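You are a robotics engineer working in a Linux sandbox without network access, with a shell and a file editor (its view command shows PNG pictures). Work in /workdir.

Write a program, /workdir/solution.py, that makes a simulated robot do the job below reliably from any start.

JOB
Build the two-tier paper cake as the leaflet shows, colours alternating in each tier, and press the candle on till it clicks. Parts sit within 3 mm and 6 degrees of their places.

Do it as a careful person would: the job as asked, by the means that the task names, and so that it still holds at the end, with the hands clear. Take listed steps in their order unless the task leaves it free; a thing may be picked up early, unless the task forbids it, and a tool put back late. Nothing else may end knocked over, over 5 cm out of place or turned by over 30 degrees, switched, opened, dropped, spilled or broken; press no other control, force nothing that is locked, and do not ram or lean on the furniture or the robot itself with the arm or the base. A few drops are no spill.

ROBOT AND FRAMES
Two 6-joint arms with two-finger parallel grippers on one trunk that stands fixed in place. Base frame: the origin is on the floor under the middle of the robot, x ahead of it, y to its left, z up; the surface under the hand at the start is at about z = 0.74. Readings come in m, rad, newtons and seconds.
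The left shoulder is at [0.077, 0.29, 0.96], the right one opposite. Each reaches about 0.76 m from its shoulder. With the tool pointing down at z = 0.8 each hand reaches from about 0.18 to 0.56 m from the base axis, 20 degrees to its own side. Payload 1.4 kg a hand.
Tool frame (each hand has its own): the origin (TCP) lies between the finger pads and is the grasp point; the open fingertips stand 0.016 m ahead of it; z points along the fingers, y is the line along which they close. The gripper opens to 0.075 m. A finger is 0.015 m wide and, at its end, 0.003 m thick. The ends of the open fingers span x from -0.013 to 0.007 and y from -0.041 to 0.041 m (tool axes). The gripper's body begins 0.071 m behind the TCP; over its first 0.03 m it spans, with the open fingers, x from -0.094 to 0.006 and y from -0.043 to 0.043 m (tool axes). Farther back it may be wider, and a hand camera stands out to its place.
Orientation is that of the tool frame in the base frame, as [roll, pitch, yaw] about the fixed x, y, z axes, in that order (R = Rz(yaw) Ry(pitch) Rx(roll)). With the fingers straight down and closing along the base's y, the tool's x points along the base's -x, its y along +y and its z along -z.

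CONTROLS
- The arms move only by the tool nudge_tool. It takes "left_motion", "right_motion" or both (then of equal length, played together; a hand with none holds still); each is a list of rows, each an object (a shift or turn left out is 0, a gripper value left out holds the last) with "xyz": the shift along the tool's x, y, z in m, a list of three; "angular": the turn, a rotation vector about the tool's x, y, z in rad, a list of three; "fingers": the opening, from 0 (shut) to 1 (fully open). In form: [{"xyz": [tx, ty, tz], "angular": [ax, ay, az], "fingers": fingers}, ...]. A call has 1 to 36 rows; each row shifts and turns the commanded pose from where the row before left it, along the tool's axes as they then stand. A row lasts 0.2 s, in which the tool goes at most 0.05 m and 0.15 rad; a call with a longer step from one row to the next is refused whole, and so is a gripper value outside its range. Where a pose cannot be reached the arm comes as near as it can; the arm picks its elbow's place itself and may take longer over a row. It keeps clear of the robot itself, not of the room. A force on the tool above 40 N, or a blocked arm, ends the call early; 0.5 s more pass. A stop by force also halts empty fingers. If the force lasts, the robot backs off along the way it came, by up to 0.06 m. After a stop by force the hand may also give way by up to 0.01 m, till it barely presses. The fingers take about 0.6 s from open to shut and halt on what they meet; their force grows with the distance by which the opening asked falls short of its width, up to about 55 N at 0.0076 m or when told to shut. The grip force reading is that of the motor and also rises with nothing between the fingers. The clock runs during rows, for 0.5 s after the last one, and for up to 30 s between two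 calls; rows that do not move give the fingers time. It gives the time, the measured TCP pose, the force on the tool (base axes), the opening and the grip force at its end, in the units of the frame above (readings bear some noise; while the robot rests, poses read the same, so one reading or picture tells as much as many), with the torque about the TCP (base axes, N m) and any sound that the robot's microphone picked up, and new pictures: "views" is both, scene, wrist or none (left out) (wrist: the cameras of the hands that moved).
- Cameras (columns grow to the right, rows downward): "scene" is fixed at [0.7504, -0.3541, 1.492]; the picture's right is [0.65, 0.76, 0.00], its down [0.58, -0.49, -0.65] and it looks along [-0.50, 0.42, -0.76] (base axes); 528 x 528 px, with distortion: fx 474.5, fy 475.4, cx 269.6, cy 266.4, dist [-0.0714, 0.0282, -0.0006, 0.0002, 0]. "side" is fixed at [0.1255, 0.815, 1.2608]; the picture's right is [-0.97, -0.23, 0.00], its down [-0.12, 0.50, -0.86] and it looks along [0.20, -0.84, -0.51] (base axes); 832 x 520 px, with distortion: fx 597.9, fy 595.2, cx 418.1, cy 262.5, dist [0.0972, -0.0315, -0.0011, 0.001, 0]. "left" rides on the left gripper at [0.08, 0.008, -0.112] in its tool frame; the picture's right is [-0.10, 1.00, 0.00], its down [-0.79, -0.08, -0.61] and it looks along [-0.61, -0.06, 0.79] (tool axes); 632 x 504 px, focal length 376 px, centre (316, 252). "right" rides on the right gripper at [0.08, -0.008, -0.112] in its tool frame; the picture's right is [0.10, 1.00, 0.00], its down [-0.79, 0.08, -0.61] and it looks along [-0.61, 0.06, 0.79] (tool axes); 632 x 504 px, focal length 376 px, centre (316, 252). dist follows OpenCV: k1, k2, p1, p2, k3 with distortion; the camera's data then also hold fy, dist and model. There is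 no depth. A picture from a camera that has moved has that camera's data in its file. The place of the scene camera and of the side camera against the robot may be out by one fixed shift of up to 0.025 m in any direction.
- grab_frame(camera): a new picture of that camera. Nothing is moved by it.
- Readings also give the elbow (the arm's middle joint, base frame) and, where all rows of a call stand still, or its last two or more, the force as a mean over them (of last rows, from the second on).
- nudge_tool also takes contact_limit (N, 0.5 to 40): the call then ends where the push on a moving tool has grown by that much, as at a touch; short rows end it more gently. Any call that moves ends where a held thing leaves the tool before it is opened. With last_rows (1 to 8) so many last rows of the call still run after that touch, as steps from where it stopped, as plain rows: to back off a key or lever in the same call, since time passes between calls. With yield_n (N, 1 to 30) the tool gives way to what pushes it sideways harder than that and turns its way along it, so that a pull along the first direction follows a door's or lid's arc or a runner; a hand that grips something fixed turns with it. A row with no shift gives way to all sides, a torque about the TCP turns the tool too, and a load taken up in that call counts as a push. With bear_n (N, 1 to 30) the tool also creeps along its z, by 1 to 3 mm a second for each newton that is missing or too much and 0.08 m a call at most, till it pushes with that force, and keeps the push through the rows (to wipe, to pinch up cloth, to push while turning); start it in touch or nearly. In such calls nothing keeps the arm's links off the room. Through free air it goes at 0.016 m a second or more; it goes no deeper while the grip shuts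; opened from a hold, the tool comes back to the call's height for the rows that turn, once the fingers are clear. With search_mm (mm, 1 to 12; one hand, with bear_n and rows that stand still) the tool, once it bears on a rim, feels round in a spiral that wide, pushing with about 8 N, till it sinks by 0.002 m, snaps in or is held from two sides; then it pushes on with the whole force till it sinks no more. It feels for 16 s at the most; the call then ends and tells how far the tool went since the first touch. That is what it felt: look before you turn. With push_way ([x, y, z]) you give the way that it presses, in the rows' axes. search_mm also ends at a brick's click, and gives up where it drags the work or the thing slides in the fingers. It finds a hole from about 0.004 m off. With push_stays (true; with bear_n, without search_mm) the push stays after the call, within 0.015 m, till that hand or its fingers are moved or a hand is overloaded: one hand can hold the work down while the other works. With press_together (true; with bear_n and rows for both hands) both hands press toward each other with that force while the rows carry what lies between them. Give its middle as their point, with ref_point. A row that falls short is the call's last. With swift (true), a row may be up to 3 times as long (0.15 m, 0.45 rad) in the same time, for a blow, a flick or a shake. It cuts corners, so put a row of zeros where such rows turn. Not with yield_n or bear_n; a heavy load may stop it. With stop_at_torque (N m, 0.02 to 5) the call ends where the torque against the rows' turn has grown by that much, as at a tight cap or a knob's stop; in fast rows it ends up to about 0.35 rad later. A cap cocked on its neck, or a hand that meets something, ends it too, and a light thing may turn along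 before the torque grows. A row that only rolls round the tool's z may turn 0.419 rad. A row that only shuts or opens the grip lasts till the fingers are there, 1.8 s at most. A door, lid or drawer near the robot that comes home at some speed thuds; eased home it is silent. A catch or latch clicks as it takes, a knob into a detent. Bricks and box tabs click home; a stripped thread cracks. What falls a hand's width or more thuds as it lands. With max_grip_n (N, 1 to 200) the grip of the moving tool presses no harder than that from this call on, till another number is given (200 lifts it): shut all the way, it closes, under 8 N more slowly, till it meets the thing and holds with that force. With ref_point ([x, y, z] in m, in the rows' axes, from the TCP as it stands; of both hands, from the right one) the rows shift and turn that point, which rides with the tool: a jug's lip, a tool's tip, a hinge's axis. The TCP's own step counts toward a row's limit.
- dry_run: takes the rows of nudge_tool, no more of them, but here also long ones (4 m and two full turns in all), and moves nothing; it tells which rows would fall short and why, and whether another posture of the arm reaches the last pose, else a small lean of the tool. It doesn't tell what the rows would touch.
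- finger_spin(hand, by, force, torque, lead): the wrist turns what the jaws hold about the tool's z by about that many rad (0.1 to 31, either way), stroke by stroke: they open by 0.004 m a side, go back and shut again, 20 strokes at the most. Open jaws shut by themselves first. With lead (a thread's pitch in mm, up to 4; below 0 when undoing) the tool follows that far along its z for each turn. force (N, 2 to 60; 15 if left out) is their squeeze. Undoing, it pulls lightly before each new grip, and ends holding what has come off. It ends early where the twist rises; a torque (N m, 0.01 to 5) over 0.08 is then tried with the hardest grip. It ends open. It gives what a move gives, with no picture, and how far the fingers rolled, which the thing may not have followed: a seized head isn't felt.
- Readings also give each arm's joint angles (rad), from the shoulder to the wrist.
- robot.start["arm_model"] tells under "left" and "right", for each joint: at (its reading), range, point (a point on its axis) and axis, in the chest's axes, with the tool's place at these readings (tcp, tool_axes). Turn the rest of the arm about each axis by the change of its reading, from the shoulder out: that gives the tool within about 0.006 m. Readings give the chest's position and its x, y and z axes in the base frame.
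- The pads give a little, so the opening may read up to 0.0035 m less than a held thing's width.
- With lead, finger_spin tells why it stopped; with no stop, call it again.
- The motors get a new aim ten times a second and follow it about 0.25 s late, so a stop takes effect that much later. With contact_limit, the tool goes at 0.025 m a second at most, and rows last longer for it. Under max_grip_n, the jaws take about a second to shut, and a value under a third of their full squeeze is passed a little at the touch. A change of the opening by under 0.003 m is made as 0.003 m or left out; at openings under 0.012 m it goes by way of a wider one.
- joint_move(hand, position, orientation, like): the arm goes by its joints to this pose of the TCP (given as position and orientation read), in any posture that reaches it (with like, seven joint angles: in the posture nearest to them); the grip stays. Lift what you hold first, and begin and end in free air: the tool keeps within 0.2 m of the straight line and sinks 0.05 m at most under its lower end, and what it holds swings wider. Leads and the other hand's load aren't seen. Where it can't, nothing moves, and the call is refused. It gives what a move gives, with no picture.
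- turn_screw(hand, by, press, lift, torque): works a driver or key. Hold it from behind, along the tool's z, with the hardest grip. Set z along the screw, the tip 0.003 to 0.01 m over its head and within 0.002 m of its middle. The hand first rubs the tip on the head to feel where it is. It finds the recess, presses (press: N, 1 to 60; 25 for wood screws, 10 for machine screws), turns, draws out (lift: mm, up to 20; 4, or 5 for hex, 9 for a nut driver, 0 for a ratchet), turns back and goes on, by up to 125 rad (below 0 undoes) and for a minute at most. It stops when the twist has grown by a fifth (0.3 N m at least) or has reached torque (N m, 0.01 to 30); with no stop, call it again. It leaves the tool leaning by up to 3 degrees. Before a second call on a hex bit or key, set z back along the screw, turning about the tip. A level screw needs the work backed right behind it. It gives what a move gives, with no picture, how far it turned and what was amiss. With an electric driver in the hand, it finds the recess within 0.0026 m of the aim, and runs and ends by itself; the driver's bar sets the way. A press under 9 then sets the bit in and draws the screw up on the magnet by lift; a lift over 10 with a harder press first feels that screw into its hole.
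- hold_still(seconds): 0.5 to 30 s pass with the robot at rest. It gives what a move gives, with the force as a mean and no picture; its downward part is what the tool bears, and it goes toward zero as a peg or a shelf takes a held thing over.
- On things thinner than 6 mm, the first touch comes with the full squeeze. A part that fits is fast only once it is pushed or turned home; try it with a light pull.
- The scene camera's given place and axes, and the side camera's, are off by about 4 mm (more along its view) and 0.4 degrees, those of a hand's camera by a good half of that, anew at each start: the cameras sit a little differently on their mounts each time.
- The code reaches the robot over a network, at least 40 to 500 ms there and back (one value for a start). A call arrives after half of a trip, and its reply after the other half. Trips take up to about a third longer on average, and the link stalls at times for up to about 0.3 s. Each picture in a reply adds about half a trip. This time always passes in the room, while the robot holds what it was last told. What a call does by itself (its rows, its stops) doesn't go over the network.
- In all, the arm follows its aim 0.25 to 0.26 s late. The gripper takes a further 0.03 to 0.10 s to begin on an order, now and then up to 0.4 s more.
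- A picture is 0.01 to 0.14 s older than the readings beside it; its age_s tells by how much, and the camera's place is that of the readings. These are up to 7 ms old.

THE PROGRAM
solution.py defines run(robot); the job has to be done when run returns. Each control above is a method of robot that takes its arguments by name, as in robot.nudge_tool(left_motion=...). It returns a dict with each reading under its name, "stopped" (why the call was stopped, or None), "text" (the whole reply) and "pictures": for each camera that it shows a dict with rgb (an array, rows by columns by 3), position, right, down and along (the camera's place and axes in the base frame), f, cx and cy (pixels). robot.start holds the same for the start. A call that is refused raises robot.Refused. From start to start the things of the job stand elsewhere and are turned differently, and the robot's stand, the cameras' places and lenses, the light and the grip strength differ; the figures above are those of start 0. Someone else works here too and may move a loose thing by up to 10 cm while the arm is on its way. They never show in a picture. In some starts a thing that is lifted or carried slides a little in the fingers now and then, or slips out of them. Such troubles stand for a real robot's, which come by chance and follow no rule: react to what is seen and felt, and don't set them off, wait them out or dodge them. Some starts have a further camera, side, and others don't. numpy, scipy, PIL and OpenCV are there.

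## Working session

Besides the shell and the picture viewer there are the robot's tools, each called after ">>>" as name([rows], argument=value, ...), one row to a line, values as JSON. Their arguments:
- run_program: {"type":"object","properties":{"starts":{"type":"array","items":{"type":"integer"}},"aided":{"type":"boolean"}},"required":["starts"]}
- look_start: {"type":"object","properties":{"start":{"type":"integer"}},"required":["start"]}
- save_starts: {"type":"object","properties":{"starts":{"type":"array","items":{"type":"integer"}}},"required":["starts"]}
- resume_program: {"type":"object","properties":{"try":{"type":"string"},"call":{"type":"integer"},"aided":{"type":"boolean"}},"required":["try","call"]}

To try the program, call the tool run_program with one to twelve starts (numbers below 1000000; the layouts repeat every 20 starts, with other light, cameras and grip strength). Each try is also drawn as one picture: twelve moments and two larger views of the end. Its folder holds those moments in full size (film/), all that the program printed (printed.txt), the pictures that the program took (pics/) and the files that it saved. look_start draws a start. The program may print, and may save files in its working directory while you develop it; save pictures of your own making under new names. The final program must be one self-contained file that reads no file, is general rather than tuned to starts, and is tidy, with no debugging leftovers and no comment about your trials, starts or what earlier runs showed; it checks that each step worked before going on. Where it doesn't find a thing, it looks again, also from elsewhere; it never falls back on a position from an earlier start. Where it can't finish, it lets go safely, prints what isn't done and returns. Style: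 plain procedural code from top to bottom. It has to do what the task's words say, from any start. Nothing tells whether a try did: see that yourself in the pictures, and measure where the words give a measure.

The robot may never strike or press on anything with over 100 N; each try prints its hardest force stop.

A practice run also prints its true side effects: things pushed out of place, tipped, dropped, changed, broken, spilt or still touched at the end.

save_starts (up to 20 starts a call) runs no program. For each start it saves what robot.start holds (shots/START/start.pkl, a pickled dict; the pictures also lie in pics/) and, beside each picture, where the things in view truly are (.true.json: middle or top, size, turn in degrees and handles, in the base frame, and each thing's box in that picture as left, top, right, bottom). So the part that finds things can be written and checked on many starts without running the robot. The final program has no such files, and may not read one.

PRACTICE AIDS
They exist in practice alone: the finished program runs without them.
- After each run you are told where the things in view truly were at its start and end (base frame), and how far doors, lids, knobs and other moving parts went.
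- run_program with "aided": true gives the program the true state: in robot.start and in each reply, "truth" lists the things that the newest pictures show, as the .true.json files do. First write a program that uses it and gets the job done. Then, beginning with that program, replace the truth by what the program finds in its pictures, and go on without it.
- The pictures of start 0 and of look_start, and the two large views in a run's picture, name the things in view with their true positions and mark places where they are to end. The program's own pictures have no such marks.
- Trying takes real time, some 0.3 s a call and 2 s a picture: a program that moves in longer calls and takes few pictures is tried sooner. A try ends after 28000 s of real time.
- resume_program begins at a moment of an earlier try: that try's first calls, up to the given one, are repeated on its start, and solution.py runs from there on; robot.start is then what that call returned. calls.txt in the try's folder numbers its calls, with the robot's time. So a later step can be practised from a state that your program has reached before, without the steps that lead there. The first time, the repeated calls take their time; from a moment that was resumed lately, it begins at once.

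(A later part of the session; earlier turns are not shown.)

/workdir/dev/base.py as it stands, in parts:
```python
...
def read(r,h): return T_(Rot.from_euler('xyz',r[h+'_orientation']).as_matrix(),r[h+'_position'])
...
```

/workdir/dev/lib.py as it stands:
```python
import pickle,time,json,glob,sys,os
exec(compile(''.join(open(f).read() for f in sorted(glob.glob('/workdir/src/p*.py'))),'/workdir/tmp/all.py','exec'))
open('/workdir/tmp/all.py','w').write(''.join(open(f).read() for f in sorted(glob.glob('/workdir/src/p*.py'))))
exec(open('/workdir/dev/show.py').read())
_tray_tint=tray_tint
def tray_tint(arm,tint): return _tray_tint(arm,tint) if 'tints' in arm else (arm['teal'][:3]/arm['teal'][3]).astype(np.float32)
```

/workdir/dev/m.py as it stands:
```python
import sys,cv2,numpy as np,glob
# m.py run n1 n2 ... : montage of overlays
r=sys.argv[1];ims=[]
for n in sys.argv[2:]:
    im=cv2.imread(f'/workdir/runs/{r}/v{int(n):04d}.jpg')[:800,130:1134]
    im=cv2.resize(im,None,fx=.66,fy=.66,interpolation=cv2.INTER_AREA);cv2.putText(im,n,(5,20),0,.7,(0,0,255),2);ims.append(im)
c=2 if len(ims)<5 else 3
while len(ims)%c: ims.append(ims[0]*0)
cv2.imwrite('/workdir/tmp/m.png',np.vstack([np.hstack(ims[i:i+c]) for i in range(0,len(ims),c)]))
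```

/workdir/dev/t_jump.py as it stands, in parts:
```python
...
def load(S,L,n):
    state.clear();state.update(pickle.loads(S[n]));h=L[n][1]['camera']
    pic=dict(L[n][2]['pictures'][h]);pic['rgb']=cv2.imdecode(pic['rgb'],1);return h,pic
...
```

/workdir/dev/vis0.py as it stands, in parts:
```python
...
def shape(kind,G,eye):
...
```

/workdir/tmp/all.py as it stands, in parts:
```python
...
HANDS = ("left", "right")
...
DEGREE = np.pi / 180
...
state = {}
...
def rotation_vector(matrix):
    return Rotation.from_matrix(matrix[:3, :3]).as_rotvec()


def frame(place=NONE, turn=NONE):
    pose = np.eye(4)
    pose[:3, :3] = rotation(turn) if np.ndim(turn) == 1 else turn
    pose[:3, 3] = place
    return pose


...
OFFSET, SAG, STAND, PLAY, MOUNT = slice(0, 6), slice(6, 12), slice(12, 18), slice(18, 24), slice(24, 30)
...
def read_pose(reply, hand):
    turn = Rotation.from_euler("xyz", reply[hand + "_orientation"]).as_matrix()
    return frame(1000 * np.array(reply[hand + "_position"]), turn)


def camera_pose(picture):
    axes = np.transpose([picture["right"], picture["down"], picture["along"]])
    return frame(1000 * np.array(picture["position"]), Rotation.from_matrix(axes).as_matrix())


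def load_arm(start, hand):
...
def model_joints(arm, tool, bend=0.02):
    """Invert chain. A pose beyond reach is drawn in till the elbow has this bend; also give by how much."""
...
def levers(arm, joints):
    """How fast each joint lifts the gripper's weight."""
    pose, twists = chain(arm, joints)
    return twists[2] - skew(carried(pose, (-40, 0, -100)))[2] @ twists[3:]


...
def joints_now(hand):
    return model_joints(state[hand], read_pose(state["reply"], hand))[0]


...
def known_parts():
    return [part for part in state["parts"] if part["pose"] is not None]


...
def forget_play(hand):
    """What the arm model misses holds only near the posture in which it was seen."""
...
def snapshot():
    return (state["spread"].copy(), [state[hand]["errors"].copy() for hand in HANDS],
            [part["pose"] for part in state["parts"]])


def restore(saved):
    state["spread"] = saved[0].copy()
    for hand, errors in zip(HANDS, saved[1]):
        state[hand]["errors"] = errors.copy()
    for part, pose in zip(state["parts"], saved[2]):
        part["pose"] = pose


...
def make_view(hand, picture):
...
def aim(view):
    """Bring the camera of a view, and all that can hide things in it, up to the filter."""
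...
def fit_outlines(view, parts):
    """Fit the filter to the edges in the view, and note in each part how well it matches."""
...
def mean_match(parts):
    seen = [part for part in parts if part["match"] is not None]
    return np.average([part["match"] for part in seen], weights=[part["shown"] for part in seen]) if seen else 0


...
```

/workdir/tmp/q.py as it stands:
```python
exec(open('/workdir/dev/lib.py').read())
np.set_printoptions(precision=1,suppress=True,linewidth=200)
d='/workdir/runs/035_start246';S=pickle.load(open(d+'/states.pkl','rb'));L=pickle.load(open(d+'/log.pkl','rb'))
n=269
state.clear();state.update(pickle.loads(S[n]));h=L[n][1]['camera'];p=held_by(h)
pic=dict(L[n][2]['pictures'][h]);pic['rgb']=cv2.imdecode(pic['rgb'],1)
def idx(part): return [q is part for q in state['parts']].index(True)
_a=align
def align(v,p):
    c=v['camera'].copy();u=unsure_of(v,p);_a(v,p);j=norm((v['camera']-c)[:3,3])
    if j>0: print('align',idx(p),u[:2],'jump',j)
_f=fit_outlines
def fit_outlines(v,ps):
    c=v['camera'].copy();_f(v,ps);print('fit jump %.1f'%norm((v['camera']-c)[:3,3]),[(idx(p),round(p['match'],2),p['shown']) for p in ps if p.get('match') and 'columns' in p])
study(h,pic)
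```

```bash
cd /workdir && OMP_NUM_THREADS=1 python3 tmp/q.py 2>&1 | cut -c1-220 | head -30; python3 dev/m.py 035_start246 269 349 271 351
```

```text
fit jump 0.8 [(0, np.float64(0.09), np.int64(83)), (2, np.float64(0.09), np.int64(33)), (3, np.float64(0.04), np.int64(34)), (4, np.float64(0.38), np.int64(35)), (6, np.float64(0.28), np.int64(62)), (8, np.float64(0.09),
fit jump 0.8 [(4, np.float64(0.39), np.int64(35)), (6, np.float64(0.26), np.int64(65))]
fit jump 1.0 [(4, np.float64(0.42), np.int64(36))]
fit jump 0.0 []
fit jump 0.5 [(0, np.float64(0.1), np.int64(84)), (2, np.float64(0.09), np.int64(33)), (3, np.float64(0.04), np.int64(37)), (4, np.float64(0.39), np.int64(35)), (6, np.float64(0.26), np.int64(63)), (8, np.float64(0.14), 
align 6 [10.1 14.1] jump 0.05604406344728418
fit jump 2.0 [(0, np.float64(0.25), np.int64(80)), (2, np.float64(0.73), np.int64(23)), (3, np.float64(0.57), np.int64(30)), (4, np.float64(0.69), np.int64(37)), (6, np.float64(0.53), np.int64(68))]
fit jump 0.1 [(3, np.float64(0.05), np.int64(47))]
fit jump 0.1 [(3, np.float64(0.1), np.int64(50))]
fit jump 0.1 [(3, np.float64(0.19), np.int64(24))]
fit jump 0.4 [(4, np.float64(0.41), np.int64(37))]
fit jump 0.4 [(4, np.float64(0.42), np.int64(37))]
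fit jump 0.2 [(4, np.float64(0.42), np.int64(36))]
fit jump 0.2 [(6, np.float64(0.26), np.int64(70))]
align 6 [10.1 10.1] jump 0.05759045544873527
fit jump 1.3 [(6, np.float64(0.5), np.int64(70))]
align 6 [3.3 3.3] jump 0.3109942624150809
fit jump 0.1 [(6, np.float64(0.73), np.int64(46))]
fit jump 0.2 [(16, np.float64(0.14), np.int64(73))]
fit jump 0.1 [(16, np.float64(0.15), np.int64(73))]
fit jump 0.1 [(16, np.float64(0.14), np.int64(73))]
fit jump 0.8 [(16, np.float64(0.49), np.int64(73))][ WARN:0@0.026] global loadsave.cpp:275 findDecoder imread_('/workdir/runs/035_start246/v0271.jpg'): can't open/read file: check file path/integrity
Traceback (most recent call last):
  File "/workdir/dev/m.py", line 5, in <module>
    im=cv2.imread(f'/workdir/runs/{r}/v{int(n):04d}.jpg')[:800,130:1134]
       ~~~~~~~~~~~~~~~~~~~~~~~~~~~~~~~~~~~~~~~~~~~~~~~~~~^^^^^^^^^^^^^^^
TypeError: 'NoneType' object is not subscriptable
```

```bash
cd /workdir && cat > tmp/q2.py <<'E'
exec(open('/workdir/dev/lib.py').read())
np.set_printoptions(precision=3,suppress=True,linewidth=200)
d='/workdir/runs/035_start246';L=pickle.load(open(d+'/log.pkl','rb'))
for n in list(range(266,273))+list(range(346,353)):
    name,kw,r=L[n]
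    print(n,name,len(kw.get('left_motion',[])),r['time_s'],r['left_position'],r['left_joint angles'],r['left_wrist_force'],r['stopped'],[p.get('age_s') for p in r['pictures'].values()])
E
OMP_NUM_THREADS=1 python3 tmp/q2.py; python3 dev/m.py 035_start246 269 349 272 280
```

```text
266 nudge_tool 7 483.6 [0.4522, 0.2835, 0.8234] [0.08, 0.527, 0.0, 1.778, 0.787, 1.403, -1.7] [1.4, -0.3, -0.6] None []
267 nudge_tool 36 491.6 [0.5148, 0.0446, 0.9406] [0.478, 0.955, 0.0, 0.581, 1.309, 1.663, 0.852] [-6.8, 4.6, -4.1] None []
268 nudge_tool 14 495.0 [0.5056, 0.0302, 0.8838] [0.506, 1.004, 0.0, 0.707, 1.234, 1.682, 1.075] [4.2, -1.7, 1.4] None []Traceback (most recent call last):
  File "/workdir/tmp/q2.py", line 6, in <module>
    print(n,name,len(kw.get('left_motion',[])),r['time_s'],r['left_position'],r['left_joint angles'],r['left_wrist_force'],r['stopped'],[p.get('age_s') for p in r['pictures'].values()])
                                               ~^^^^^^^^^^
KeyError: 'time_s'
```

View /workdir/tmp/m.png

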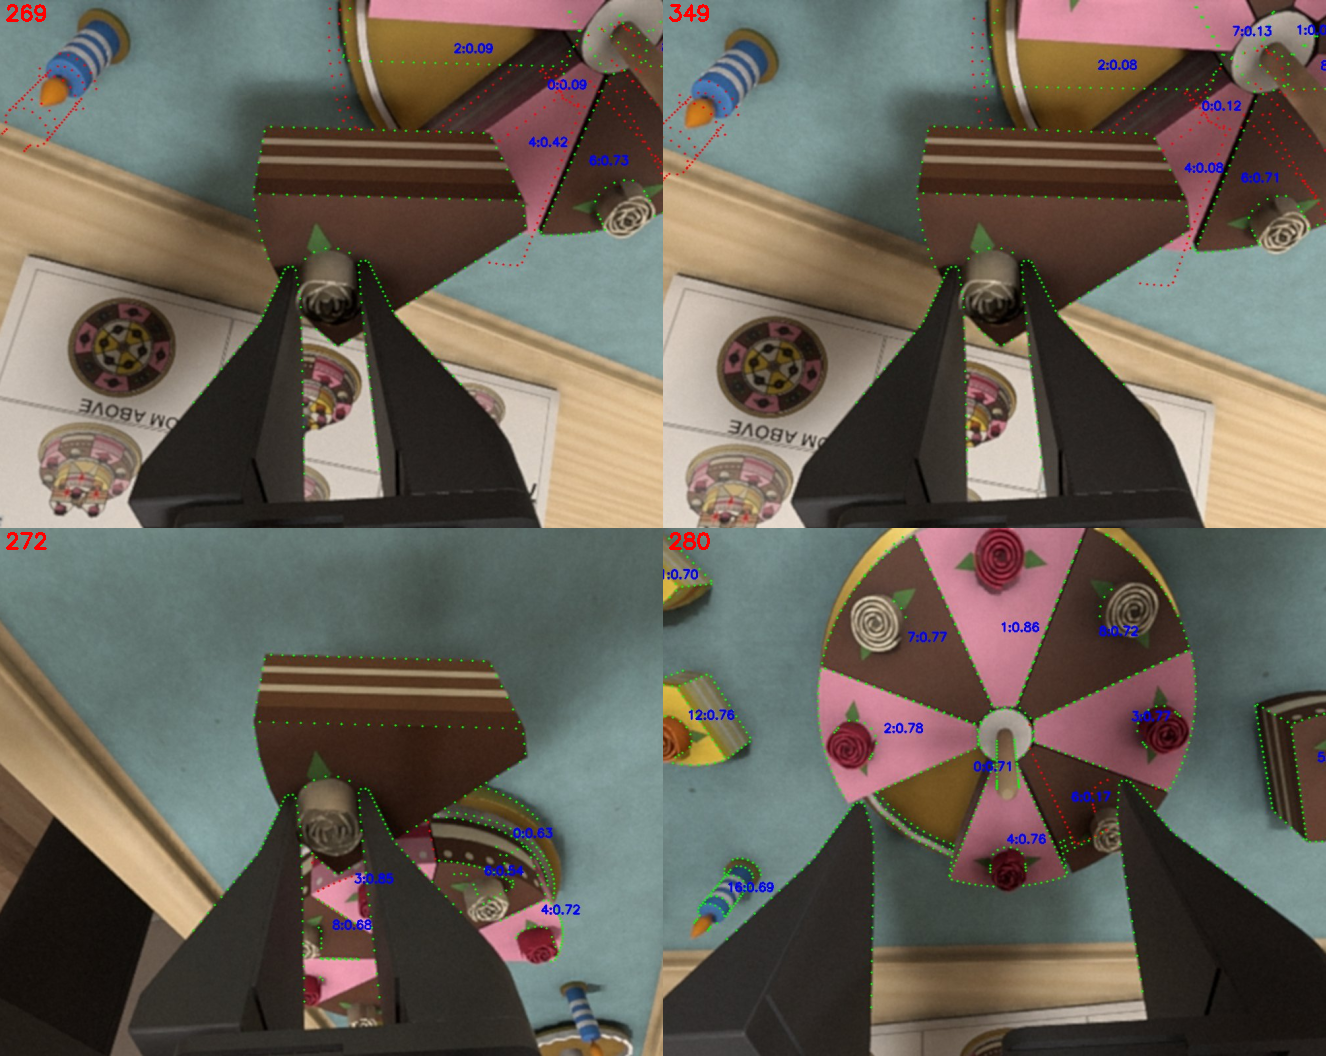

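```bash
cd /workdir && cat > tmp/q2.py <<'E'
exec(open('/workdir/dev/lib.py').read())
np.set_printoptions(precision=1,suppress=True,linewidth=200)
for d in sorted(glob.glob('/workdir/runs/035_*')):
    try: L=pickle.load(open(d+'/log.pkl','rb'))
    except Exception as e: continue
    st=L[0][2];M={h:inv(read_pose(st,h))@camera_pose(st['pictures'][h]) for h in HANDS}
    last=st;out=[];cnt=0
    for n,(name,kw,r) in enumerate(L):
        if 'time_s' in r and name!='dry_run': last=r
        if name=='grab_frame':
            h=kw['camera'];t=camera_pose(r['pictures'][h])@inv(M[h]);e=inv(read_pose(last,h))@t;cnt+=1
            if norm(e[:3,3])>0.8: out.append('%d:%.1f/%.1f'%(n,norm(e[:3,3]),norm(rotation_vector(e))/DEGREE))
    print(d[-12:],cnt,len(out),out[:14])
    del L
print([k for k in r if k!='pictures'] if 0 else '')
E
OMP_NUM_THREADS=1 python3 tmp/q2.py
```

```text
035_start246 241 102 ['11:1.0/0.2', '18:0.9/0.1', '44:0.9/0.1', '51:0.9/0.2', '62:0.8/0.1', '86:1.3/0.1', '88:1.0/0.1', '93:1.2/0.2', '100:1.2/0.2', '103:1.0/0.2', '106:1.0/0.2', '110:0.9/0.1', '117:0.8/0.1', '132:1.1/0.1']
035_start270 163 47 ['9:0.8/0.1', '133:0.9/0.1', '135:1.0/0.1', '138:0.8/0.1', '146:1.2/0.1', '173:1.0/0.1', '223:0.9/0.1', '226:0.9/0.2', '228:1.1/0.1', '231:1.0/0.1', '233:1.1/0.2', '268:0.9/0.1', '279:1.1/0.1', '287:1.0/0.1']
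035_start281 174 79 ['89:0.9/0.1', '91:0.9/0.0', '95:1.2/0.1', '102:0.9/0.1', '104:0.9/0.0', '106:1.1/0.1', '108:1.1/0.1', '110:1.1/0.1', '126:1.2/0.1', '128:1.2/0.1', '134:1.0/0.1', '137:1.2/0.1', '139:1.2/0.1', '144:0.9/0.1']
035_start282 168 102 ['9:1.2/0.1', '18:1.0/0.2', '34:1.4/0.0', '44:0.9/0.1', '52:0.8/0.1', '56:1.6/0.2', '58:1.3/0.2', '60:1.6/0.2', '62:1.5/0.1', '66:1.7/0.2', '68:1.9/0.2', '72:1.7/0.2', '76:1.6/0.1', '82:1.8/0.2']
035_start285 178 92 ['9:1.1/0.1', '42:0.9/0.1', '44:1.1/0.1', '48:0.8/0.1', '92:1.6/0.1', '94:1.1/0.1', '96:1.4/0.1', '98:1.3/0.1', '114:1.0/0.1', '116:0.9/0.1', '118:1.2/0.1', '121:0.8/0.1', '124:0.9/0.1', '129:0.8/0.0']
035_start287 170 95 ['9:0.8/0.2', '36:2.0/0.3', '63:0.9/0.2', '65:1.6/0.2', '67:1.6/0.1', '69:1.2/0.2', '71:1.3/0.1', '76:0.9/0.1', '105:1.8/0.2', '107:1.7/0.1', '111:1.7/0.2', '117:1.7/0.2', '120:2.0/0.1', '123:1.3/0.2']
035_start288 170 68 ['9:0.9/0.0', '96:0.8/0.2', '105:0.8/0.1', '110:0.9/0.1', '115:0.9/0.1', '119:1.1/0.1', '122:0.9/0.1', '168:0.9/0.1', '170:1.0/0.1', '180:1.0/0.0', '183:0.8/0.1', '209:1.0/0.1', '242:0.9/0.1', '248:1.3/0.1']
035_start291 176 92 ['9:1.5/0.2', '20:1.2/0.1', '36:1.0/0.0', '67:0.9/0.1', '69:0.8/0.0', '73:0.9/0.0', '77:1.0/0.1', '79:1.0/0.1', '84:0.9/0.1', '87:0.8/0.1', '99:1.8/0.1', '101:1.7/0.1', '105:1.5/0.2', '110:1.8/0.2']
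035_start293 191 81 ['9:1.0/0.1', '13:0.9/0.1', '20:1.5/0.4', '62:1.7/0.1', '64:1.0/0.2', '68:1.3/0.2', '77:1.4/0.1', '80:1.0/0.1', '82:1.5/0.1', '84:1.1/0.1', '86:1.2/0.2', '90:1.3/0.1', '94:1.0/0.2', '100:0.8/0.2']
035_start294 129 35 ['9:1.2/0.1', '11:1.3/0.2', '44:3.6/0.6', '94:1.3/0.1', '96:1.7/0.1', '99:1.1/0.1', '103:1.0/0.1', '108:1.0/0.1', '110:0.8/0.1', '112:1.1/0.1', '120:1.7/0.2', '122:1.8/0.1', '125:1.8/0.2', '132:1.7/0.2']
```

```bash
cd /workdir && cat > tmp/q2.py <<'E'
exec(open('/workdir/dev/lib.py').read())
np.set_printoptions(precision=1,suppress=True,linewidth=200)
d='/workdir/runs/035_start246'
L=pickle.load(open(d+'/log.pkl','rb'))
st=L[0][2];M={h:inv(read_pose(st,h))@camera_pose(st['pictures'][h]) for h in HANDS}
last=st
print({k:v for k,v in L[269][2]['pictures']['left'].items() if k!='rgb'},[k for k in L[269][2]],L[269][2]['text'])
for n,(name,kw,r) in enumerate(L):
    if 'time_s' in r and name!='dry_run': last=r
    if name=='grab_frame':
        h=kw['camera'];t=camera_pose(r['pictures'][h])@inv(M[h]);p=read_pose(last,h)
        if 255<n<285 or n==349 or norm((t-p)[:3,3])>2.5: print(n,h,(t-p)[:3,3],rotation_vector(t@inv(p))/DEGREE,len(L[n-1][1].get(h+'_motion',[])))
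E
OMP_NUM_THREADS=1 python3 tmp/q2.py
```

```text
{'position': array([ 0.4, -0. ,  1. ]), 'right': array([-0.5,  0.9, -0.1]), 'down': array([0.6, 0.4, 0.8]), 'along': array([ 0.7,  0.3, -0.7]), 'f': 375.6, 'cx': 316.0, 'cy': 252.0, 'age_s': 0.047} ['stopped', 'text', 'taken', 'truth', 'pictures'] taken
257 left [0.  0.4 0. ] [-0.1  0.1  0. ] 8
259 left [0.6 1.1 0.5] [0.1 0.1 0. ] 24
261 left [0.6 0.8 0.1] [0.1 0.1 0. ] 10
263 left [0.5 1.1 0.3] [0.1 0.1 0.1] 6
265 left [0.6 1.1 0.1] [0.1 0.2 0.1] 6
269 left [-1.1  0.5 -1.7] [0.1 0.2 0. ] 14
272 left [0.9 1.2 0.2] [ 0.   0.2 -0. ] 8
274 left [0.9 1.1 0.1] [0.  0.1 0.1] 10
278 left [0.6 1.  0.1] [0.1 0.2 0. ] 8
280 left [-0.1  0.2  0.1] [-0.  0.  0.] 35
282 left [ 0.5  0.6 -0.4] [-0.1  0.1 -0. ] 19
284 left [-0.2 -0.2  0.2] [-0.  -0.1 -0. ] 23
349 left [-0.4 -0.2 -1.1] [0.  0.  0.1] 14
```

```bash
cd /workdir && cat > tmp/q3.py <<'E'
exec(open('/workdir/dev/lib.py').read())
np.set_printoptions(precision=2,suppress=True,linewidth=200)
d='/workdir/runs/035_start246';S=pickle.load(open(d+'/states.pkl','rb'));L=pickle.load(open(d+'/log.pkl','rb'))
for n in (269,349):
  state.clear();state.update(pickle.loads(S[n]));h=L[n][1]['camera'];arm=state[h]
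  pic=dict(L[n][2]['pictures'][h]);pic['rgb']=cv2.imdecode(pic['rgb'],1)
  forget_play(h);v=make_view(h,pic);print('levers',levers(arm,v['joints']),'err',arm['errors'][OFFSET]/DEGREE,arm['errors'][SAG]*levers(arm,v['joints'])/DEGREE)
  parts=[p for p in known_parts() if not p['hand']]
  saved=snapshot()
  for j in range(6):
    best=(0,0)
    for a in np.arange(-8,8.1,0.5):
        restore(saved);arm['errors'][j]+=a*DEGREE;aim(v);fit_outlines(v,parts);best=max(best,(mean_match(parts),a))
    print(n,'joint',j,'best %.2f at %.1f'%best)
# levers over the run
for n in sorted(k for k in S if isinstance(k,int)):
    if L[n][0]=='grab_frame' and L[n][1]['camera']=='left':
        state.clear();state.update(pickle.loads(S[n]));l=levers(state['left'],joints_now('left'))
        if l[3]>-10 or n in(259,269,280): print(n,l.round(0),joints_now('left'))
E
OMP_NUM_THREADS=1 python3 tmp/q3.py | head -60
```

```text
levers [   0.   -499.32 -276.16  -25.32    3.87    0.47] err [-3.27  0.65 -0.13  4.63  0.98 -3.69] [ 0.    0.42  0.39  0.23 -0.03  0.  ]
269 joint 0 best 0.16 at 1.0
269 joint 1 best 0.37 at -3.5
269 joint 2 best 0.71 at -3.5
269 joint 3 best 0.27 at -2.5
269 joint 4 best 0.16 at 4.0
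269 joint 5 best 0.18 at 2.5
levers [   0.   -497.4  -271.34  -20.08    3.64    0.35] err [-3.33  0.46  0.05  4.65  0.97 -3.72] [ 0.    0.6   0.23  0.13 -0.02  0.  ]
349 joint 0 best 0.15 at -2.5
349 joint 1 best 0.34 at -4.0
349 joint 2 best 0.72 at -4.0
349 joint 3 best 0.24 at -2.5
349 joint 4 best 0.16 at 4.0
349 joint 5 best 0.18 at 4.5
16 [   0. -407. -247.    5.   -6.    0.] [0.42 0.65 1.09 1.41 1.51 0.54]
18 [   0. -433. -254.   -5.    1.   -0.] [ 0.52  0.75  0.92  1.42  1.57 -0.14]
20 [   0. -378. -259.   -7.   -3.    0.] [0.6  0.46 1.32 1.28 1.55 0.27]
22 [   0. -274. -246.    5.   -1.    0.] [0.12 0.11 1.79 1.26 1.55 0.05]
24 [   0. -385. -261.   -9.   -1.    0.] [0.08 0.49 1.25 1.31 1.56 0.04]
39 [   0. -236. -213.   36.    0.   -0.] [-0.02  0.09  1.89  1.39  1.58 -0.  ]
60 [   0. -409. -256.  -10.   -1.    0.] [ 0.31  0.62  1.41  1.01  1.55 -0.16]
62 [   0. -408. -252.   -9.   -0.   -0.] [ 0.31  0.63  1.45  0.97  1.56 -0.17]
65 [   0. -412. -244.   -9.   -0.    0.] [ 0.34  0.69  1.49  0.87  1.56 -0.14]
69 [   0. -412. -239.   -8.   -0.    0.] [ 0.34  0.72  1.51  0.83  1.56 -0.14]
75 [   0. -413. -252.   -9.   -0.    0.] [ 0.34  0.65  1.42  0.97  1.56 -0.14]
77 [   0. -347. -238.   -8.   -1.    0.] [0.05 0.43 1.81 0.82 1.56 0.09]
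79 [   0. -347. -224.   -8.   -1.    0.] [0.04 0.48 1.87 0.71 1.56 0.1 ]
81 [   0. -347. -215.   -8.   -1.    0.] [0.04 0.52 1.89 0.64 1.56 0.09]
83 [   0. -347. -215.   -8.   -1.    0.] [0.04 0.52 1.9  0.64 1.56 0.09]
86 [   0. -465. -261.   -9.    1.   -0.] [ 0.71  0.88  0.97  1.2   1.55 -0.79]
88 [   0. -465. -261.  -10.    2.   -0.] [ 0.72  0.89  1.03  1.14  1.56 -0.8 ]
157 [   0. -331. -238.   -6.  -16.    0.] [0.37 0.36 1.86 0.88 1.39 1.47]
159 [   0. -330. -233.   -7.  -16.    0.] [0.37 0.38 1.89 0.82 1.39 1.47]
162 [   0. -341. -219.   -6.  -16.    0.] [0.36 0.48 1.9  0.72 1.39 1.45]
165 [   0. -341. -213.   -6.  -16.    0.] [0.36 0.5  1.91 0.68 1.39 1.46]
168 [   0. -340. -234.   -7.  -16.    0.] [0.36 0.41 1.85 0.83 1.39 1.46]
170 [   0. -441. -248.    4.   -6.    0.] [0.43 0.82 0.96 1.36 1.5  0.54]
172 [   0. -399. -229.   12.    4.   -0.] [-0.35  0.7   1.41  1.1   1.62 -0.29]
174 [   0. -391. -218.   12.    4.   -0.] [-0.36  0.72  1.52  0.97  1.62 -0.31]
176 [   0. -392. -212.   12.    5.   -0.] [-0.36  0.75  1.54  0.92  1.62 -0.31]
178 [   0. -392. -212.   12.    5.   -0.] [-0.36  0.75  1.53  0.92  1.63 -0.31]
182 [   0. -378. -248.  -10.   13.   -0.] [ 0.89  0.52  1.62  0.93  1.7  -1.42]
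259 [   0. -365. -243.   -8.   -6.   -0.] [ 0.07  0.48  1.7   0.9   1.41 -1.71]
261 [   0. -363. -230.   -8.   -7.   -0.] [ 0.08  0.53  1.78  0.78  1.4  -1.7 ]
263 [   0. -362. -222.   -8.   -7.   -0.] [ 0.08  0.56  1.81  0.72  1.4  -1.7 ]
265 [   0. -362. -222.   -8.   -7.   -0.] [ 0.08  0.56  1.81  0.72  1.4  -1.7 ]
269 [   0. -499. -276.  -25.    4.    0.] [0.51 1.01 0.7  1.24 1.68 1.08]
272 [   0. -361. -243.   -7.   -7.   -0.] [ 0.09  0.46  1.7   0.93  1.41 -1.7 ]
274 [   0. -363. -224.   -6.   -7.   -0.] [ 0.08  0.55  1.79  0.76  1.4  -1.7 ]
278 [   0. -362. -240.   -8.   -7.   -0.] [ 0.09  0.48  1.73  0.88  1.41 -1.7 ]
280 [   0. -441. -247.    5.   -6.    0.] [0.43 0.82 0.97 1.35 1.51 0.55]
288 [   0. -400. -258.   -7.   -2.    0.] [0.39 0.57 1.15 1.34 1.56 0.17]
290 [   0. -457. -256.   -5.   -8.    0.] [ 0.29  0.87  1.04  1.17  1.44 -0.19]
292 [   0. -466. -257.   -8.   -5.    0.] [ 0.32  0.91  1.06  1.09  1.49 -0.16]
296 [   0. -467. -253.   -7.   -4.    0.] [ 0.32  0.94  1.09  1.03  1.49 -0.16]
300 [   0. -465. -254.   -9.   -3.    0.] [ 0.32  0.93  1.12  1.    1.51 -0.15]
303 [   0. -340. -241.   -9.   -0.    0.] [-0.16  0.38  1.83  0.83  1.57  0.08]
339 [   0. -365. -243.   -8.   -6.   -0.] [ 0.07  0.48  1.7   0.91  1.41 -1.71]
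341 [   0. -362. -230.   -9.   -7.   -0.] [ 0.09  0.53  1.79  0.77  1.41 -1.69]
343 [   0. -364. -222.   -8.   -7.   -0.] [ 0.09  0.56  1.8   0.72  1.41 -1.69]
```

```bash
cd /workdir && cp solution.py tmp/solution_dev.py && cat > solution.py <<'E'
def run(robot):
    for c in ("scene","side","left"):
        try: robot.grab_frame(camera=c)
        except robot.Refused as e: print(e)
    r=robot.hold_still(seconds=1.0);print(r["text"])
    for t in robot.start.get("truth",[]): print({k:v for k,v in t.items() if k!='box'})
E
tail -5 runs/035_start246/printed.txt; sed -n '266,270p' runs/035_start246/calls.txt | cut -c1-150
```

```text
The cake is built and the candle is on.
calls 760 cpu 179
266 483.6 s nudge_tool
267 491.6 s nudge_tool
268 495.0 s nudge_tool
269 495.1 s grab_frame
270 504.0 s nudge_tool
```

>>> resume_program(try="035_start246", call=268, aided=true)

```text
start 246: the program ran to its end; ended at 497 s after 4 calls; force stops 0; side effects: cake low5 is still touched; picture: runs/036_start246/film.png
truly, at the start (base frame, m): gold cake drum middle [0.441, 0.109, 0.804], turned -107.0 degrees; large pink cake wedge middle [0.373, 0.281, 0.772], turned -1.0 degrees; large brown cake wedge middle [0.377, 0.361, 0.772], turned 179.0 degrees; large pink cake wedge middle [0.472, 0.36, 0.772], turned -1.0 degrees; large brown cake wedge middle [0.375, 0.441, 0.772], turned -1.0 degrees; large pink cake wedge middle [0.476, 0.44, 0.772], turned 179.0 degrees; large brown cake wedge middle [0.475, 0.28, 0.772], turned 179.0 degrees; large pink cake wedge middle [0.569, 0.279, 0.772], turned -1.0 degrees; large brown cake wedge middle [0.573, 0.359, 0.772], turned 179.0 degrees; small tier board middle [0.536, -0.188, 0.778], turned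 -91.0 degrees; small yellow cake wedge middle [0.367, -0.059, 0.768], turned 8.0 degrees; small white cake wedge middle [0.366, -0.138, 0.768], turned -8.0 degrees; small yellow cake wedge middle [0.437, -0.059, 0.768], turned -12.0 degrees; small white cake wedge middle [0.365, -0.219, 0.768], turned 5.0 degrees; small yellow cake wedge middle [0.435, -0.254, 0.768], turned -80.0 degrees; small white cake wedge middle [0.436, -0.139, 0.768], turned -5.0 degrees
truly, at the end (base frame, m): gold cake drum middle [0.441, 0.109, 0.804], turned -107.0 degrees; large pink cake wedge middle [0.441, 0.059, 0.784], turned -91.0 degrees; large brown cake wedge middle [0.475, 0.145, 0.784], turned 45.0 degrees; large pink cake wedge middle [0.49, 0.108, 0.784], turned 0.0 degrees; large brown cake wedge middle [0.406, 0.074, 0.784], turned -135.0 degrees; large pink cake wedge middle [0.44, 0.159, 0.784], turned 90.0 degrees; large brown cake wedge middle [0.485, 0.062, 0.841], turned -46.0 degrees; large pink cake wedge middle [0.391, 0.109, 0.784], turned -180.0 degrees; large brown cake wedge middle [0.405, 0.145, 0.784], turned 135.0 degrees; small tier board middle [0.536, -0.188, 0.778], turned -91.0 degrees; small yellow cake wedge middle [0.367, -0.059, 0.768], turned 8.0 degrees; small white cake wedge middle [0.366, -0.138, 0.768], turned -8.0 degrees; small yellow cake wedge middle [0.437, -0.059, 0.768], turned -12.0 degrees; small white cake wedge middle [0.365, -0.219, 0.768], turned 5.0 degrees; small yellow cake wedge middle [0.435, -0.254, 0.768], turned -80.0 degrees; small white cake wedge middle [0.436, -0.139, 0.768], turned -5.0 degrees
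 axes: [[1.0, 0.0, 0.0], [0.0, 1.0, 0.0], [0.0, 0.0, 1.0]]
{'name': 'gold cake drum', 'centre': [0.441, 0.109, 0.804], 'size': [0.194, 0.194, 0.118], 'yaw': -107.0, 'tilt': 0, 'foot_top_z': [0.745, 0.863]}
{'name': 'large pink cake wedge', 'centre': [0.441, 0.059, 0.784], 'size': [0.073, 0.065, 0.054], 'yaw': -91.0, 'tilt': 0, 'foot_top_z': [0.757, 0.811]}
{'name': 'large brown cake wedge', 'centre': [0.475, 0.145, 0.784], 'size': [0.073, 0.065, 0.054], 'yaw': 45.0, 'tilt': 0, 'foot_top_z': [0.757, 0.811]}
{'name': 'large pink cake wedge', 'centre': [0.49, 0.108, 0.784], 'size': [0.073, 0.065, 0.054], 'yaw': 0.0, 'tilt': 0, 'foot_top_z': [0.757, 0.811]}
{'name': 'large brown cake wedge', 'centre': [0.406, 0.074, 0.784], 'size': [0.073, 0.065, 0.054], 'yaw': -135.0, 'tilt': 0, 'foot_top_z': [0.757, 0.811]}
{'name': 'large pink cake wedge', 'centre': [0.44, 0.159, 0.784], 'size': [0.073, 0.065, 0.054], 'yaw': 90.0, 'tilt': 0, 'foot_top_z': [0.757, 0.811]}
{'name': 'large brown cake wedge', 'centre': [0.503, 0.053, 0.864], 'size': [0.073, 0.065, 0.054], 'yaw': -46.0, 'tilt': 5, 'foot_top_z': [0.833, 0.895]}
{'name': 'large pink cake wedge', 'centre': [0.391, 0.109, 0.784], 'size': [0.073, 0.065, 0.054], 'yaw': -180.0, 'tilt': 0, 'foot_top_z': [0.757, 0.811]}
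{'name': 'large brown cake wedge', 'centre': [0.405, 0.145, 0.784], 'size': [0.073, 0.065, 0.054], 'yaw': 135.0, 'tilt': 0, 'foot_top_z': [0.757, 0.811]}
{'name': 'small tier board', 'centre': [0.536, -0.188, 0.778], 'size': [0.113, 0.113, 0.051], 'yaw': -91.0, 'tilt': 0, 'foot_top_z': [0.753, 0.804]}
{'name': 'small yellow cake wedge', 'centre': [0.367, -0.059, 0.768], 'size': [0.04, 0.051, 0.046], 'yaw': 8.0, 'tilt': 0, 'foot_top_z': [0.745, 0.791]}
{'name': 'small white cake wedge', 'centre': [0.366, -0.138, 0.768], 'size': [0.04, 0.051, 0.046], 'yaw': -8.0, 'tilt': 0, 'foot_top_z': [0.745, 0.791]}
{'name': 'small yellow cake wedge', 'centre': [0.437, -0.059, 0.768], 'size': [0.04, 0.051, 0.046], 'yaw': -12.0, 'tilt': 0, 'foot_top_z': [0.745, 0.791]}
{'name': 'small white cake wedge', 'centre': [0.365, -0.219, 0.768], 'size': [0.04, 0.051, 0.046], 'yaw': 5.0, 'tilt': 0, 'foot_top_z': [0.745, 0.791]}
{'name': 'small yellow cake wedge', 'centre': [0.435, -0.254, 0.768], 'size': [0.04, 0.051, 0.046], 'yaw': -80.0, 'tilt': 0, 'foot_top_z': [0.745, 0.791]}
{'name': 'small white cake wedge', 'centre': [0.436, -0.139, 0.768], 'size': [0.04, 0.051, 0.046], 'yaw': -5.0, 'tilt': 0, 'foot_top_z': [0.745, 0.791]}
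```

```bash
cd /workdir && head -12 runs/036_start246/printed.txt | cut -c1-200; ls runs/036_start246/pics | tail -8
```

```text
time_s: 496.9
left_position: [0.5017, 0.0327, 0.8785]
left_orientation: [-3.038, 0.182, -2.554]
left_wrist_force: [4.3, -1.2, 0.7]
left_mean force: [3.87, -2.1, 0.34]
left_moment: [0.0, 0.03, -0.03]
left_finger_gap: 0.0186
left_grasp_force: 13.9
left_joint angles: [0.506, 1.005, 0.0, 0.726, 1.236, 1.682, 1.075]
left_elbow: [0.272, 0.182, 1.1021]
right_position: [0.2201, -0.3402, 0.959]
right_orientation: [3.112, -0.019, 3.109]
310_scene.json
310_scene.png
311_side.json
311_side.png
312_left.json
312_left.png
```

```bash
cd /workdir && python3 -c "
import cv2,numpy as np
p='runs/036_start246/pics/'
a=cv2.imread(p+'310_scene.png');b=cv2.imread(p+'311_side.png');c=cv2.imread(p+'312_left.png')
H=528
im=np.hstack([cv2.resize(x,(int(x.shape[1]*H/x.shape[0]),H)) for x in (a,b,c)]);cv2.imwrite('tmp/m.png',im)"
```

```text
(no output)
```

View /workdir/tmp/m.png

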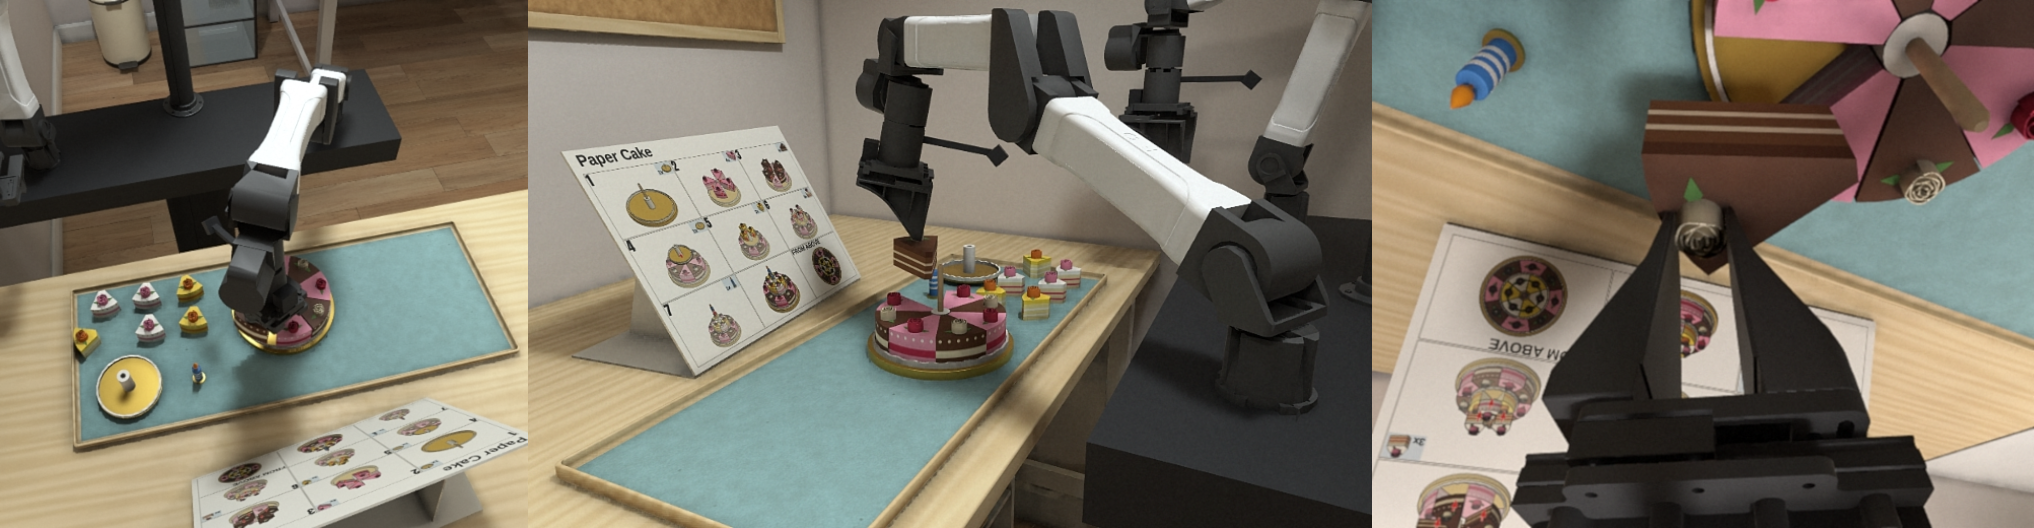

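```bash
cd /workdir && cat > solution.py <<'E'
import numpy as np
def run(robot):
    def w(r): return [t['centre'] for t in r.get('truth',[]) if 'brown' in t['name'] and t['centre'][2]>0.81]
    print(w(robot.start))
    for i in range(14):
        r=robot.grab_frame(camera="left");print(i,w(r),np.round(np.array(r['pictures']['left']['position'])*1000,1))
    r=robot.hold_still(seconds=0.5);print(r['time_s'],r['left_joint angles'],w(r))
E
cat > tmp/q2.py <<'E'
exec(open('/workdir/dev/lib.py').read())
np.set_printoptions(precision=2,suppress=True,linewidth=200)
d='/workdir/runs/035_start246';S=pickle.load(open(d+'/states.pkl','rb'));L=pickle.load(open(d+'/log.pkl','rb'))
state.clear();state.update(pickle.loads(S[265]));arm=state['left'];c=arm['command']
for n in (266,267,268):
    for i,row in enumerate(L[n][1]['left_motion']):
        c=c@frame(np.array(row['xyz'])*1000,row['angular'])
        if n==268 or (n==267 and i>27): print(n,i,c[:3,3].round(0),model_joints(arm,c)[0])
E
OMP_NUM_THREADS=1 python3 tmp/q2.py
```

```text
267 28 [474. 131. 940.] [0.38 0.83 0.79 1.4  1.61 0.21]
267 29 [476. 118. 939.] [0.4  0.86 0.75 1.42 1.62 0.32]
267 30 [477. 106. 938.] [0.42 0.88 0.71 1.43 1.63 0.43]
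267 31 [479.  95. 937.] [0.43 0.91 0.67 1.44 1.64 0.54]
267 32 [481.  84. 936.] [0.45 0.93 0.63 1.45 1.65 0.64]
267 33 [482.  74. 935.] [0.46 0.95 0.6  1.46 1.66 0.73]
267 34 [483.  65. 934.] [0.47 0.97 0.57 1.46 1.67 0.81]
267 35 [485.  58. 933.] [0.49 0.98 0.55 1.47 1.68 0.88]
268 0 [486.  51. 932.] [0.5  0.99 0.52 1.48 1.68 0.95]
268 1 [487.  46. 932.] [0.5  1.01 0.51 1.48 1.69 1.  ]
268 2 [487.  42. 931.] [0.51 1.02 0.49 1.49 1.69 1.04]
268 3 [488.  39. 931.] [0.51 1.02 0.48 1.49 1.7  1.07]
268 4 [488.  37. 931.] [0.52 1.03 0.47 1.49 1.7  1.09]
268 5 [489.  35. 931.] [0.52 1.03 0.47 1.48 1.69 1.09]
268 6 [499.  33. 916.] [0.51 1.05 0.48 1.43 1.68 1.08]
268 7 [503.  31. 904.] [0.51 1.08 0.48 1.41 1.68 1.08]
268 8 [504.  30. 919.] [0.51 1.   0.58 1.34 1.68 1.08]
268 9 [505.  30. 907.] [0.51 0.97 0.67 1.28 1.68 1.08]
268 10 [505.  29. 895.] [0.51 0.96 0.74 1.22 1.68 1.08]
268 11 [505.  29. 895.] [0.51 0.96 0.74 1.22 1.68 1.08]
268 12 [505.  29. 895.] [0.51 0.96 0.74 1.22 1.68 1.08]
268 13 [503.  31. 883.] [0.51 1.   0.72 1.23 1.68 1.08]
```

>>> resume_program(try="035_start246", call=268, aided=true)

```text
start 246: the program ran to its end; ended at 498 s after 15 calls; force stops 0; side effects: cake low5 is still touched; picture: runs/037_start246/film.png
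truly, at the start (base frame, m): gold cake drum middle [0.441, 0.109, 0.804], turned -107.0 degrees; large pink cake wedge middle [0.373, 0.281, 0.772], turned -1.0 degrees; large brown cake wedge middle [0.377, 0.361, 0.772], turned 179.0 degrees; large pink cake wedge middle [0.472, 0.36, 0.772], turned -1.0 degrees; large brown cake wedge middle [0.375, 0.441, 0.772], turned -1.0 degrees; large pink cake wedge middle [0.476, 0.44, 0.772], turned 179.0 degrees; large brown cake wedge middle [0.475, 0.28, 0.772], turned 179.0 degrees; large pink cake wedge middle [0.569, 0.279, 0.772], turned -1.0 degrees; large brown cake wedge middle [0.573, 0.359, 0.772], turned 179.0 degrees; small tier board middle [0.536, -0.188, 0.778], turned -91.0 degrees; small yellow cake wedge middle [0.367, -0.059, 0.768], turned 8.0 degrees; small white cake wedge middle [0.366, -0.138, 0.768], turned -8.0 degrees; small yellow cake wedge middle [0.437, -0.059, 0.768], turned -12.0 degrees; small white cake wedge middle [0.365, -0.219, 0.768], turned 5.0 degrees; small yellow cake wedge middle [0.435, -0.254, 0.768], turned -80.0 degrees; small white cake wedge middle [0.436, -0.139, 0.768], turned -5.0 degrees
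truly, at the end (base frame, m): gold cake drum middle [0.441, 0.109, 0.804], turned -107.0 degrees; large pink cake wedge middle [0.441, 0.059, 0.784], turned -91.0 degrees; large brown cake wedge middle [0.475, 0.145, 0.784], turned 45.0 degrees; large pink cake wedge middle [0.49, 0.108, 0.784], turned 0.0 degrees; large brown cake wedge middle [0.406, 0.074, 0.784], turned -135.0 degrees; large pink cake wedge middle [0.44, 0.159, 0.784], turned 90.0 degrees; large brown cake wedge middle [0.485, 0.062, 0.841], turned -46.0 degrees; large pink cake wedge middle [0.391, 0.109, 0.784], turned -180.0 degrees; large brown cake wedge middle [0.405, 0.145, 0.784], turned 135.0 degrees; small tier board middle [0.536, -0.188, 0.778], turned -91.0 degrees; small yellow cake wedge middle [0.367, -0.059, 0.768], turned 8.0 degrees; small white cake wedge middle [0.366, -0.138, 0.768], turned -8.0 degrees; small yellow cake wedge middle [0.437, -0.059, 0.768], turned -12.0 degrees; small white cake wedge middle [0.365, -0.219, 0.768], turned 5.0 degrees; small yellow cake wedge middle [0.435, -0.254, 0.768], turned -80.0 degrees; small white cake wedge middle [0.436, -0.139, 0.768], turned -5.0 degrees
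[[0.503, 0.053, 0.864]]
0 [[0.501, 0.054, 0.861]] [411.8  -6.8 975.5]
1 [[0.497, 0.056, 0.856]] [411.1  -6.3 974.5]
2 [[0.495, 0.057, 0.853]] [411.   -6.2 974.4]
3 [[0.493, 0.058, 0.85]] [411.   -6.2 974.4]
4 [[0.491, 0.06, 0.848]] [411.   -6.2 974.4]
5 [[0.488, 0.061, 0.845]] [411.   -6.2 974.5]
6 [[0.486, 0.062, 0.842]] [410.9  -5.8 973.7]
7 [[0.485, 0.062, 0.841]] [410.2  -5.6 972.8]
8 [[0.485, 0.062, 0.841]] [410.2  -5.6 972.8]
9 [[0.485, 0.062, 0.841]] [410.2  -5.6 972.8]
10 [[0.485, 0.062, 0.841]] [410.2  -5.6 972.8]
11 [[0.485, 0.062, 0.841]] [410.2  -5.6 972.8]
12 [[0.485, 0.062, 0.841]] [410.1  -5.6 972.8]
13 [[0.485, 0.062, 0.841]] [410.1  -5.6 972.8]
497.8 [0.506, 1.005, 0.0, 0.726, 1.236, 1.682, 1.075] [[0.485, 0.062, 0.841]]
```

```bash
cd /workdir && cat > tmp/q2.py <<'E'
exec(open('/workdir/dev/lib.py').read())
np.set_printoptions(precision=2,suppress=True,linewidth=200)
rows=[]
for d in sorted(glob.glob('/workdir/runs/03[3-5]_*')):
    try: L=pickle.load(open(d+'/log.pkl','rb'))
    except Exception: continue
    st=L[0][2]
    if 'truth' not in st: continue
    arms={h:load_arm(st,h) for h in HANDS};cmd={h:read_pose(st,h) for h in HANDS};Q={h:[] for h in HANDS}
    for n,(name,kw,r) in enumerate(L):
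        if name=='joint_move': cmd[kw['hand']]=frame(1000*np.array(kw['position']),Rotation.from_euler('xyz',kw['orientation']).as_matrix())
        if name=='nudge_tool':
            h='left' if 'left_motion' in kw else 'right'
            for row in kw[h+'_motion']:
                cmd[h]=cmd[h]@frame(np.array(row['xyz'])*1000,row['angular']);Q[h].append(model_joints(arms[h],cmd[h])[0])
            if n+1<len(L) and L[n+1][0]=='grab_frame' and r[h+'_finger_gap']<0.022 and len(kw[h+'_motion'])>3:
                tool=np.array(r[h+'_position']);f=lambda rr:min([np.array(t['centre']) for t in rr['truth']] or [np.ones(3)*9],key=lambda c:norm(c-tool))
                a,b=f(r),f(L[n+1][2])
                if norm(a-tool)<0.07 and norm(b-a)<0.02:
                    dq=np.diff(Q[h][-9:],axis=0);rows.append((norm(b-a)*1000,dq[:,1].max(),dq[:,2].max(),dq[:,3].max(),dq[:,3].min(),d[-12:],n,(b-a)*1000))
    del L
print(len(rows))
for r in sorted(rows,key=lambda r:-r[0])[:16]: print('%.1f sh %.3f el %.3f wr %.3f %.3f'%r[:5],*r[5:])
el=np.array([r[2] for r in rows]);mv=np.array([r[0] for r in rows])
for lo,hi in((0,.04),(.04,.06),(.06,.08),(.08,.1),(.1,1)): m=(el>=lo)&(el<hi);print(lo,hi,m.sum(),(mv[m]>1.5).sum(),mv[m].mean() if m.any() else 0)
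E
OMP_NUM_THREADS=1 python3 tmp/q2.py
```

```text
2416
4.2 sh 0.014 el 0.045 wr 0.015 -0.042 033_start242 466 [1. 1. 4.]
4.1 sh 0.028 el 0.131 wr 0.012 -0.061 033_start242 206 [ 2. -2.  3.]
3.7 sh 0.032 el 0.097 wr 0.016 -0.067 035_start246 268 [-2.  1. -3.]
3.0 sh 0.034 el 0.095 wr 0.015 -0.071 035_start246 348 [-2.  1. -2.]
3.0 sh 0.028 el 0.140 wr 0.015 -0.071 035_start246 425 [-2.  2. -1.]
2.4 sh 0.028 el 0.037 wr 0.015 -0.030 033_start253 143 [-1.  1. -2.]
2.4 sh 0.022 el 0.014 wr 0.010 -0.016 033_start254 134 [-1.  1. -2.]
2.4 sh 0.027 el 0.087 wr 0.017 -0.059 033_start262 467 [-1. -1. -2.]
2.2 sh 0.029 el 0.031 wr 0.013 -0.025 033_start262 263 [1. 0. 2.]
1.7 sh 0.039 el 0.038 wr 0.012 -0.039 033_start253 501 [-1. -1. -1.]
1.7 sh 0.063 el 0.127 wr 0.009 -0.070 033_start262 111 [-1.  1.  1.]
1.7 sh 0.009 el 0.018 wr 0.002 -0.018 035_start246 700 [1. 1. 1.]
1.4 sh 0.027 el 0.036 wr 0.014 -0.033 033_start222 345 [-1.  1.  0.]
1.4 sh 0.036 el 0.108 wr 0.012 -0.081 033_start242 132 [ 1. -1.  0.]
1.4 sh 0.026 el 0.051 wr 0.017 -0.053 033_start253 447 [-1.  0. -1.]
1.4 sh 0.060 el 0.134 wr 0.015 -0.103 033_start255 165 [1. 0. 1.]
0 0.04 2001 5 0.03552445299972141
0.04 0.06 194 1 0.0664922419412973
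0.06 0.08 101 0 0.03960396039603964
0.08 0.1 66 3 0.1998658655993505
0.1 1 54 3 0.3536629096352932
```

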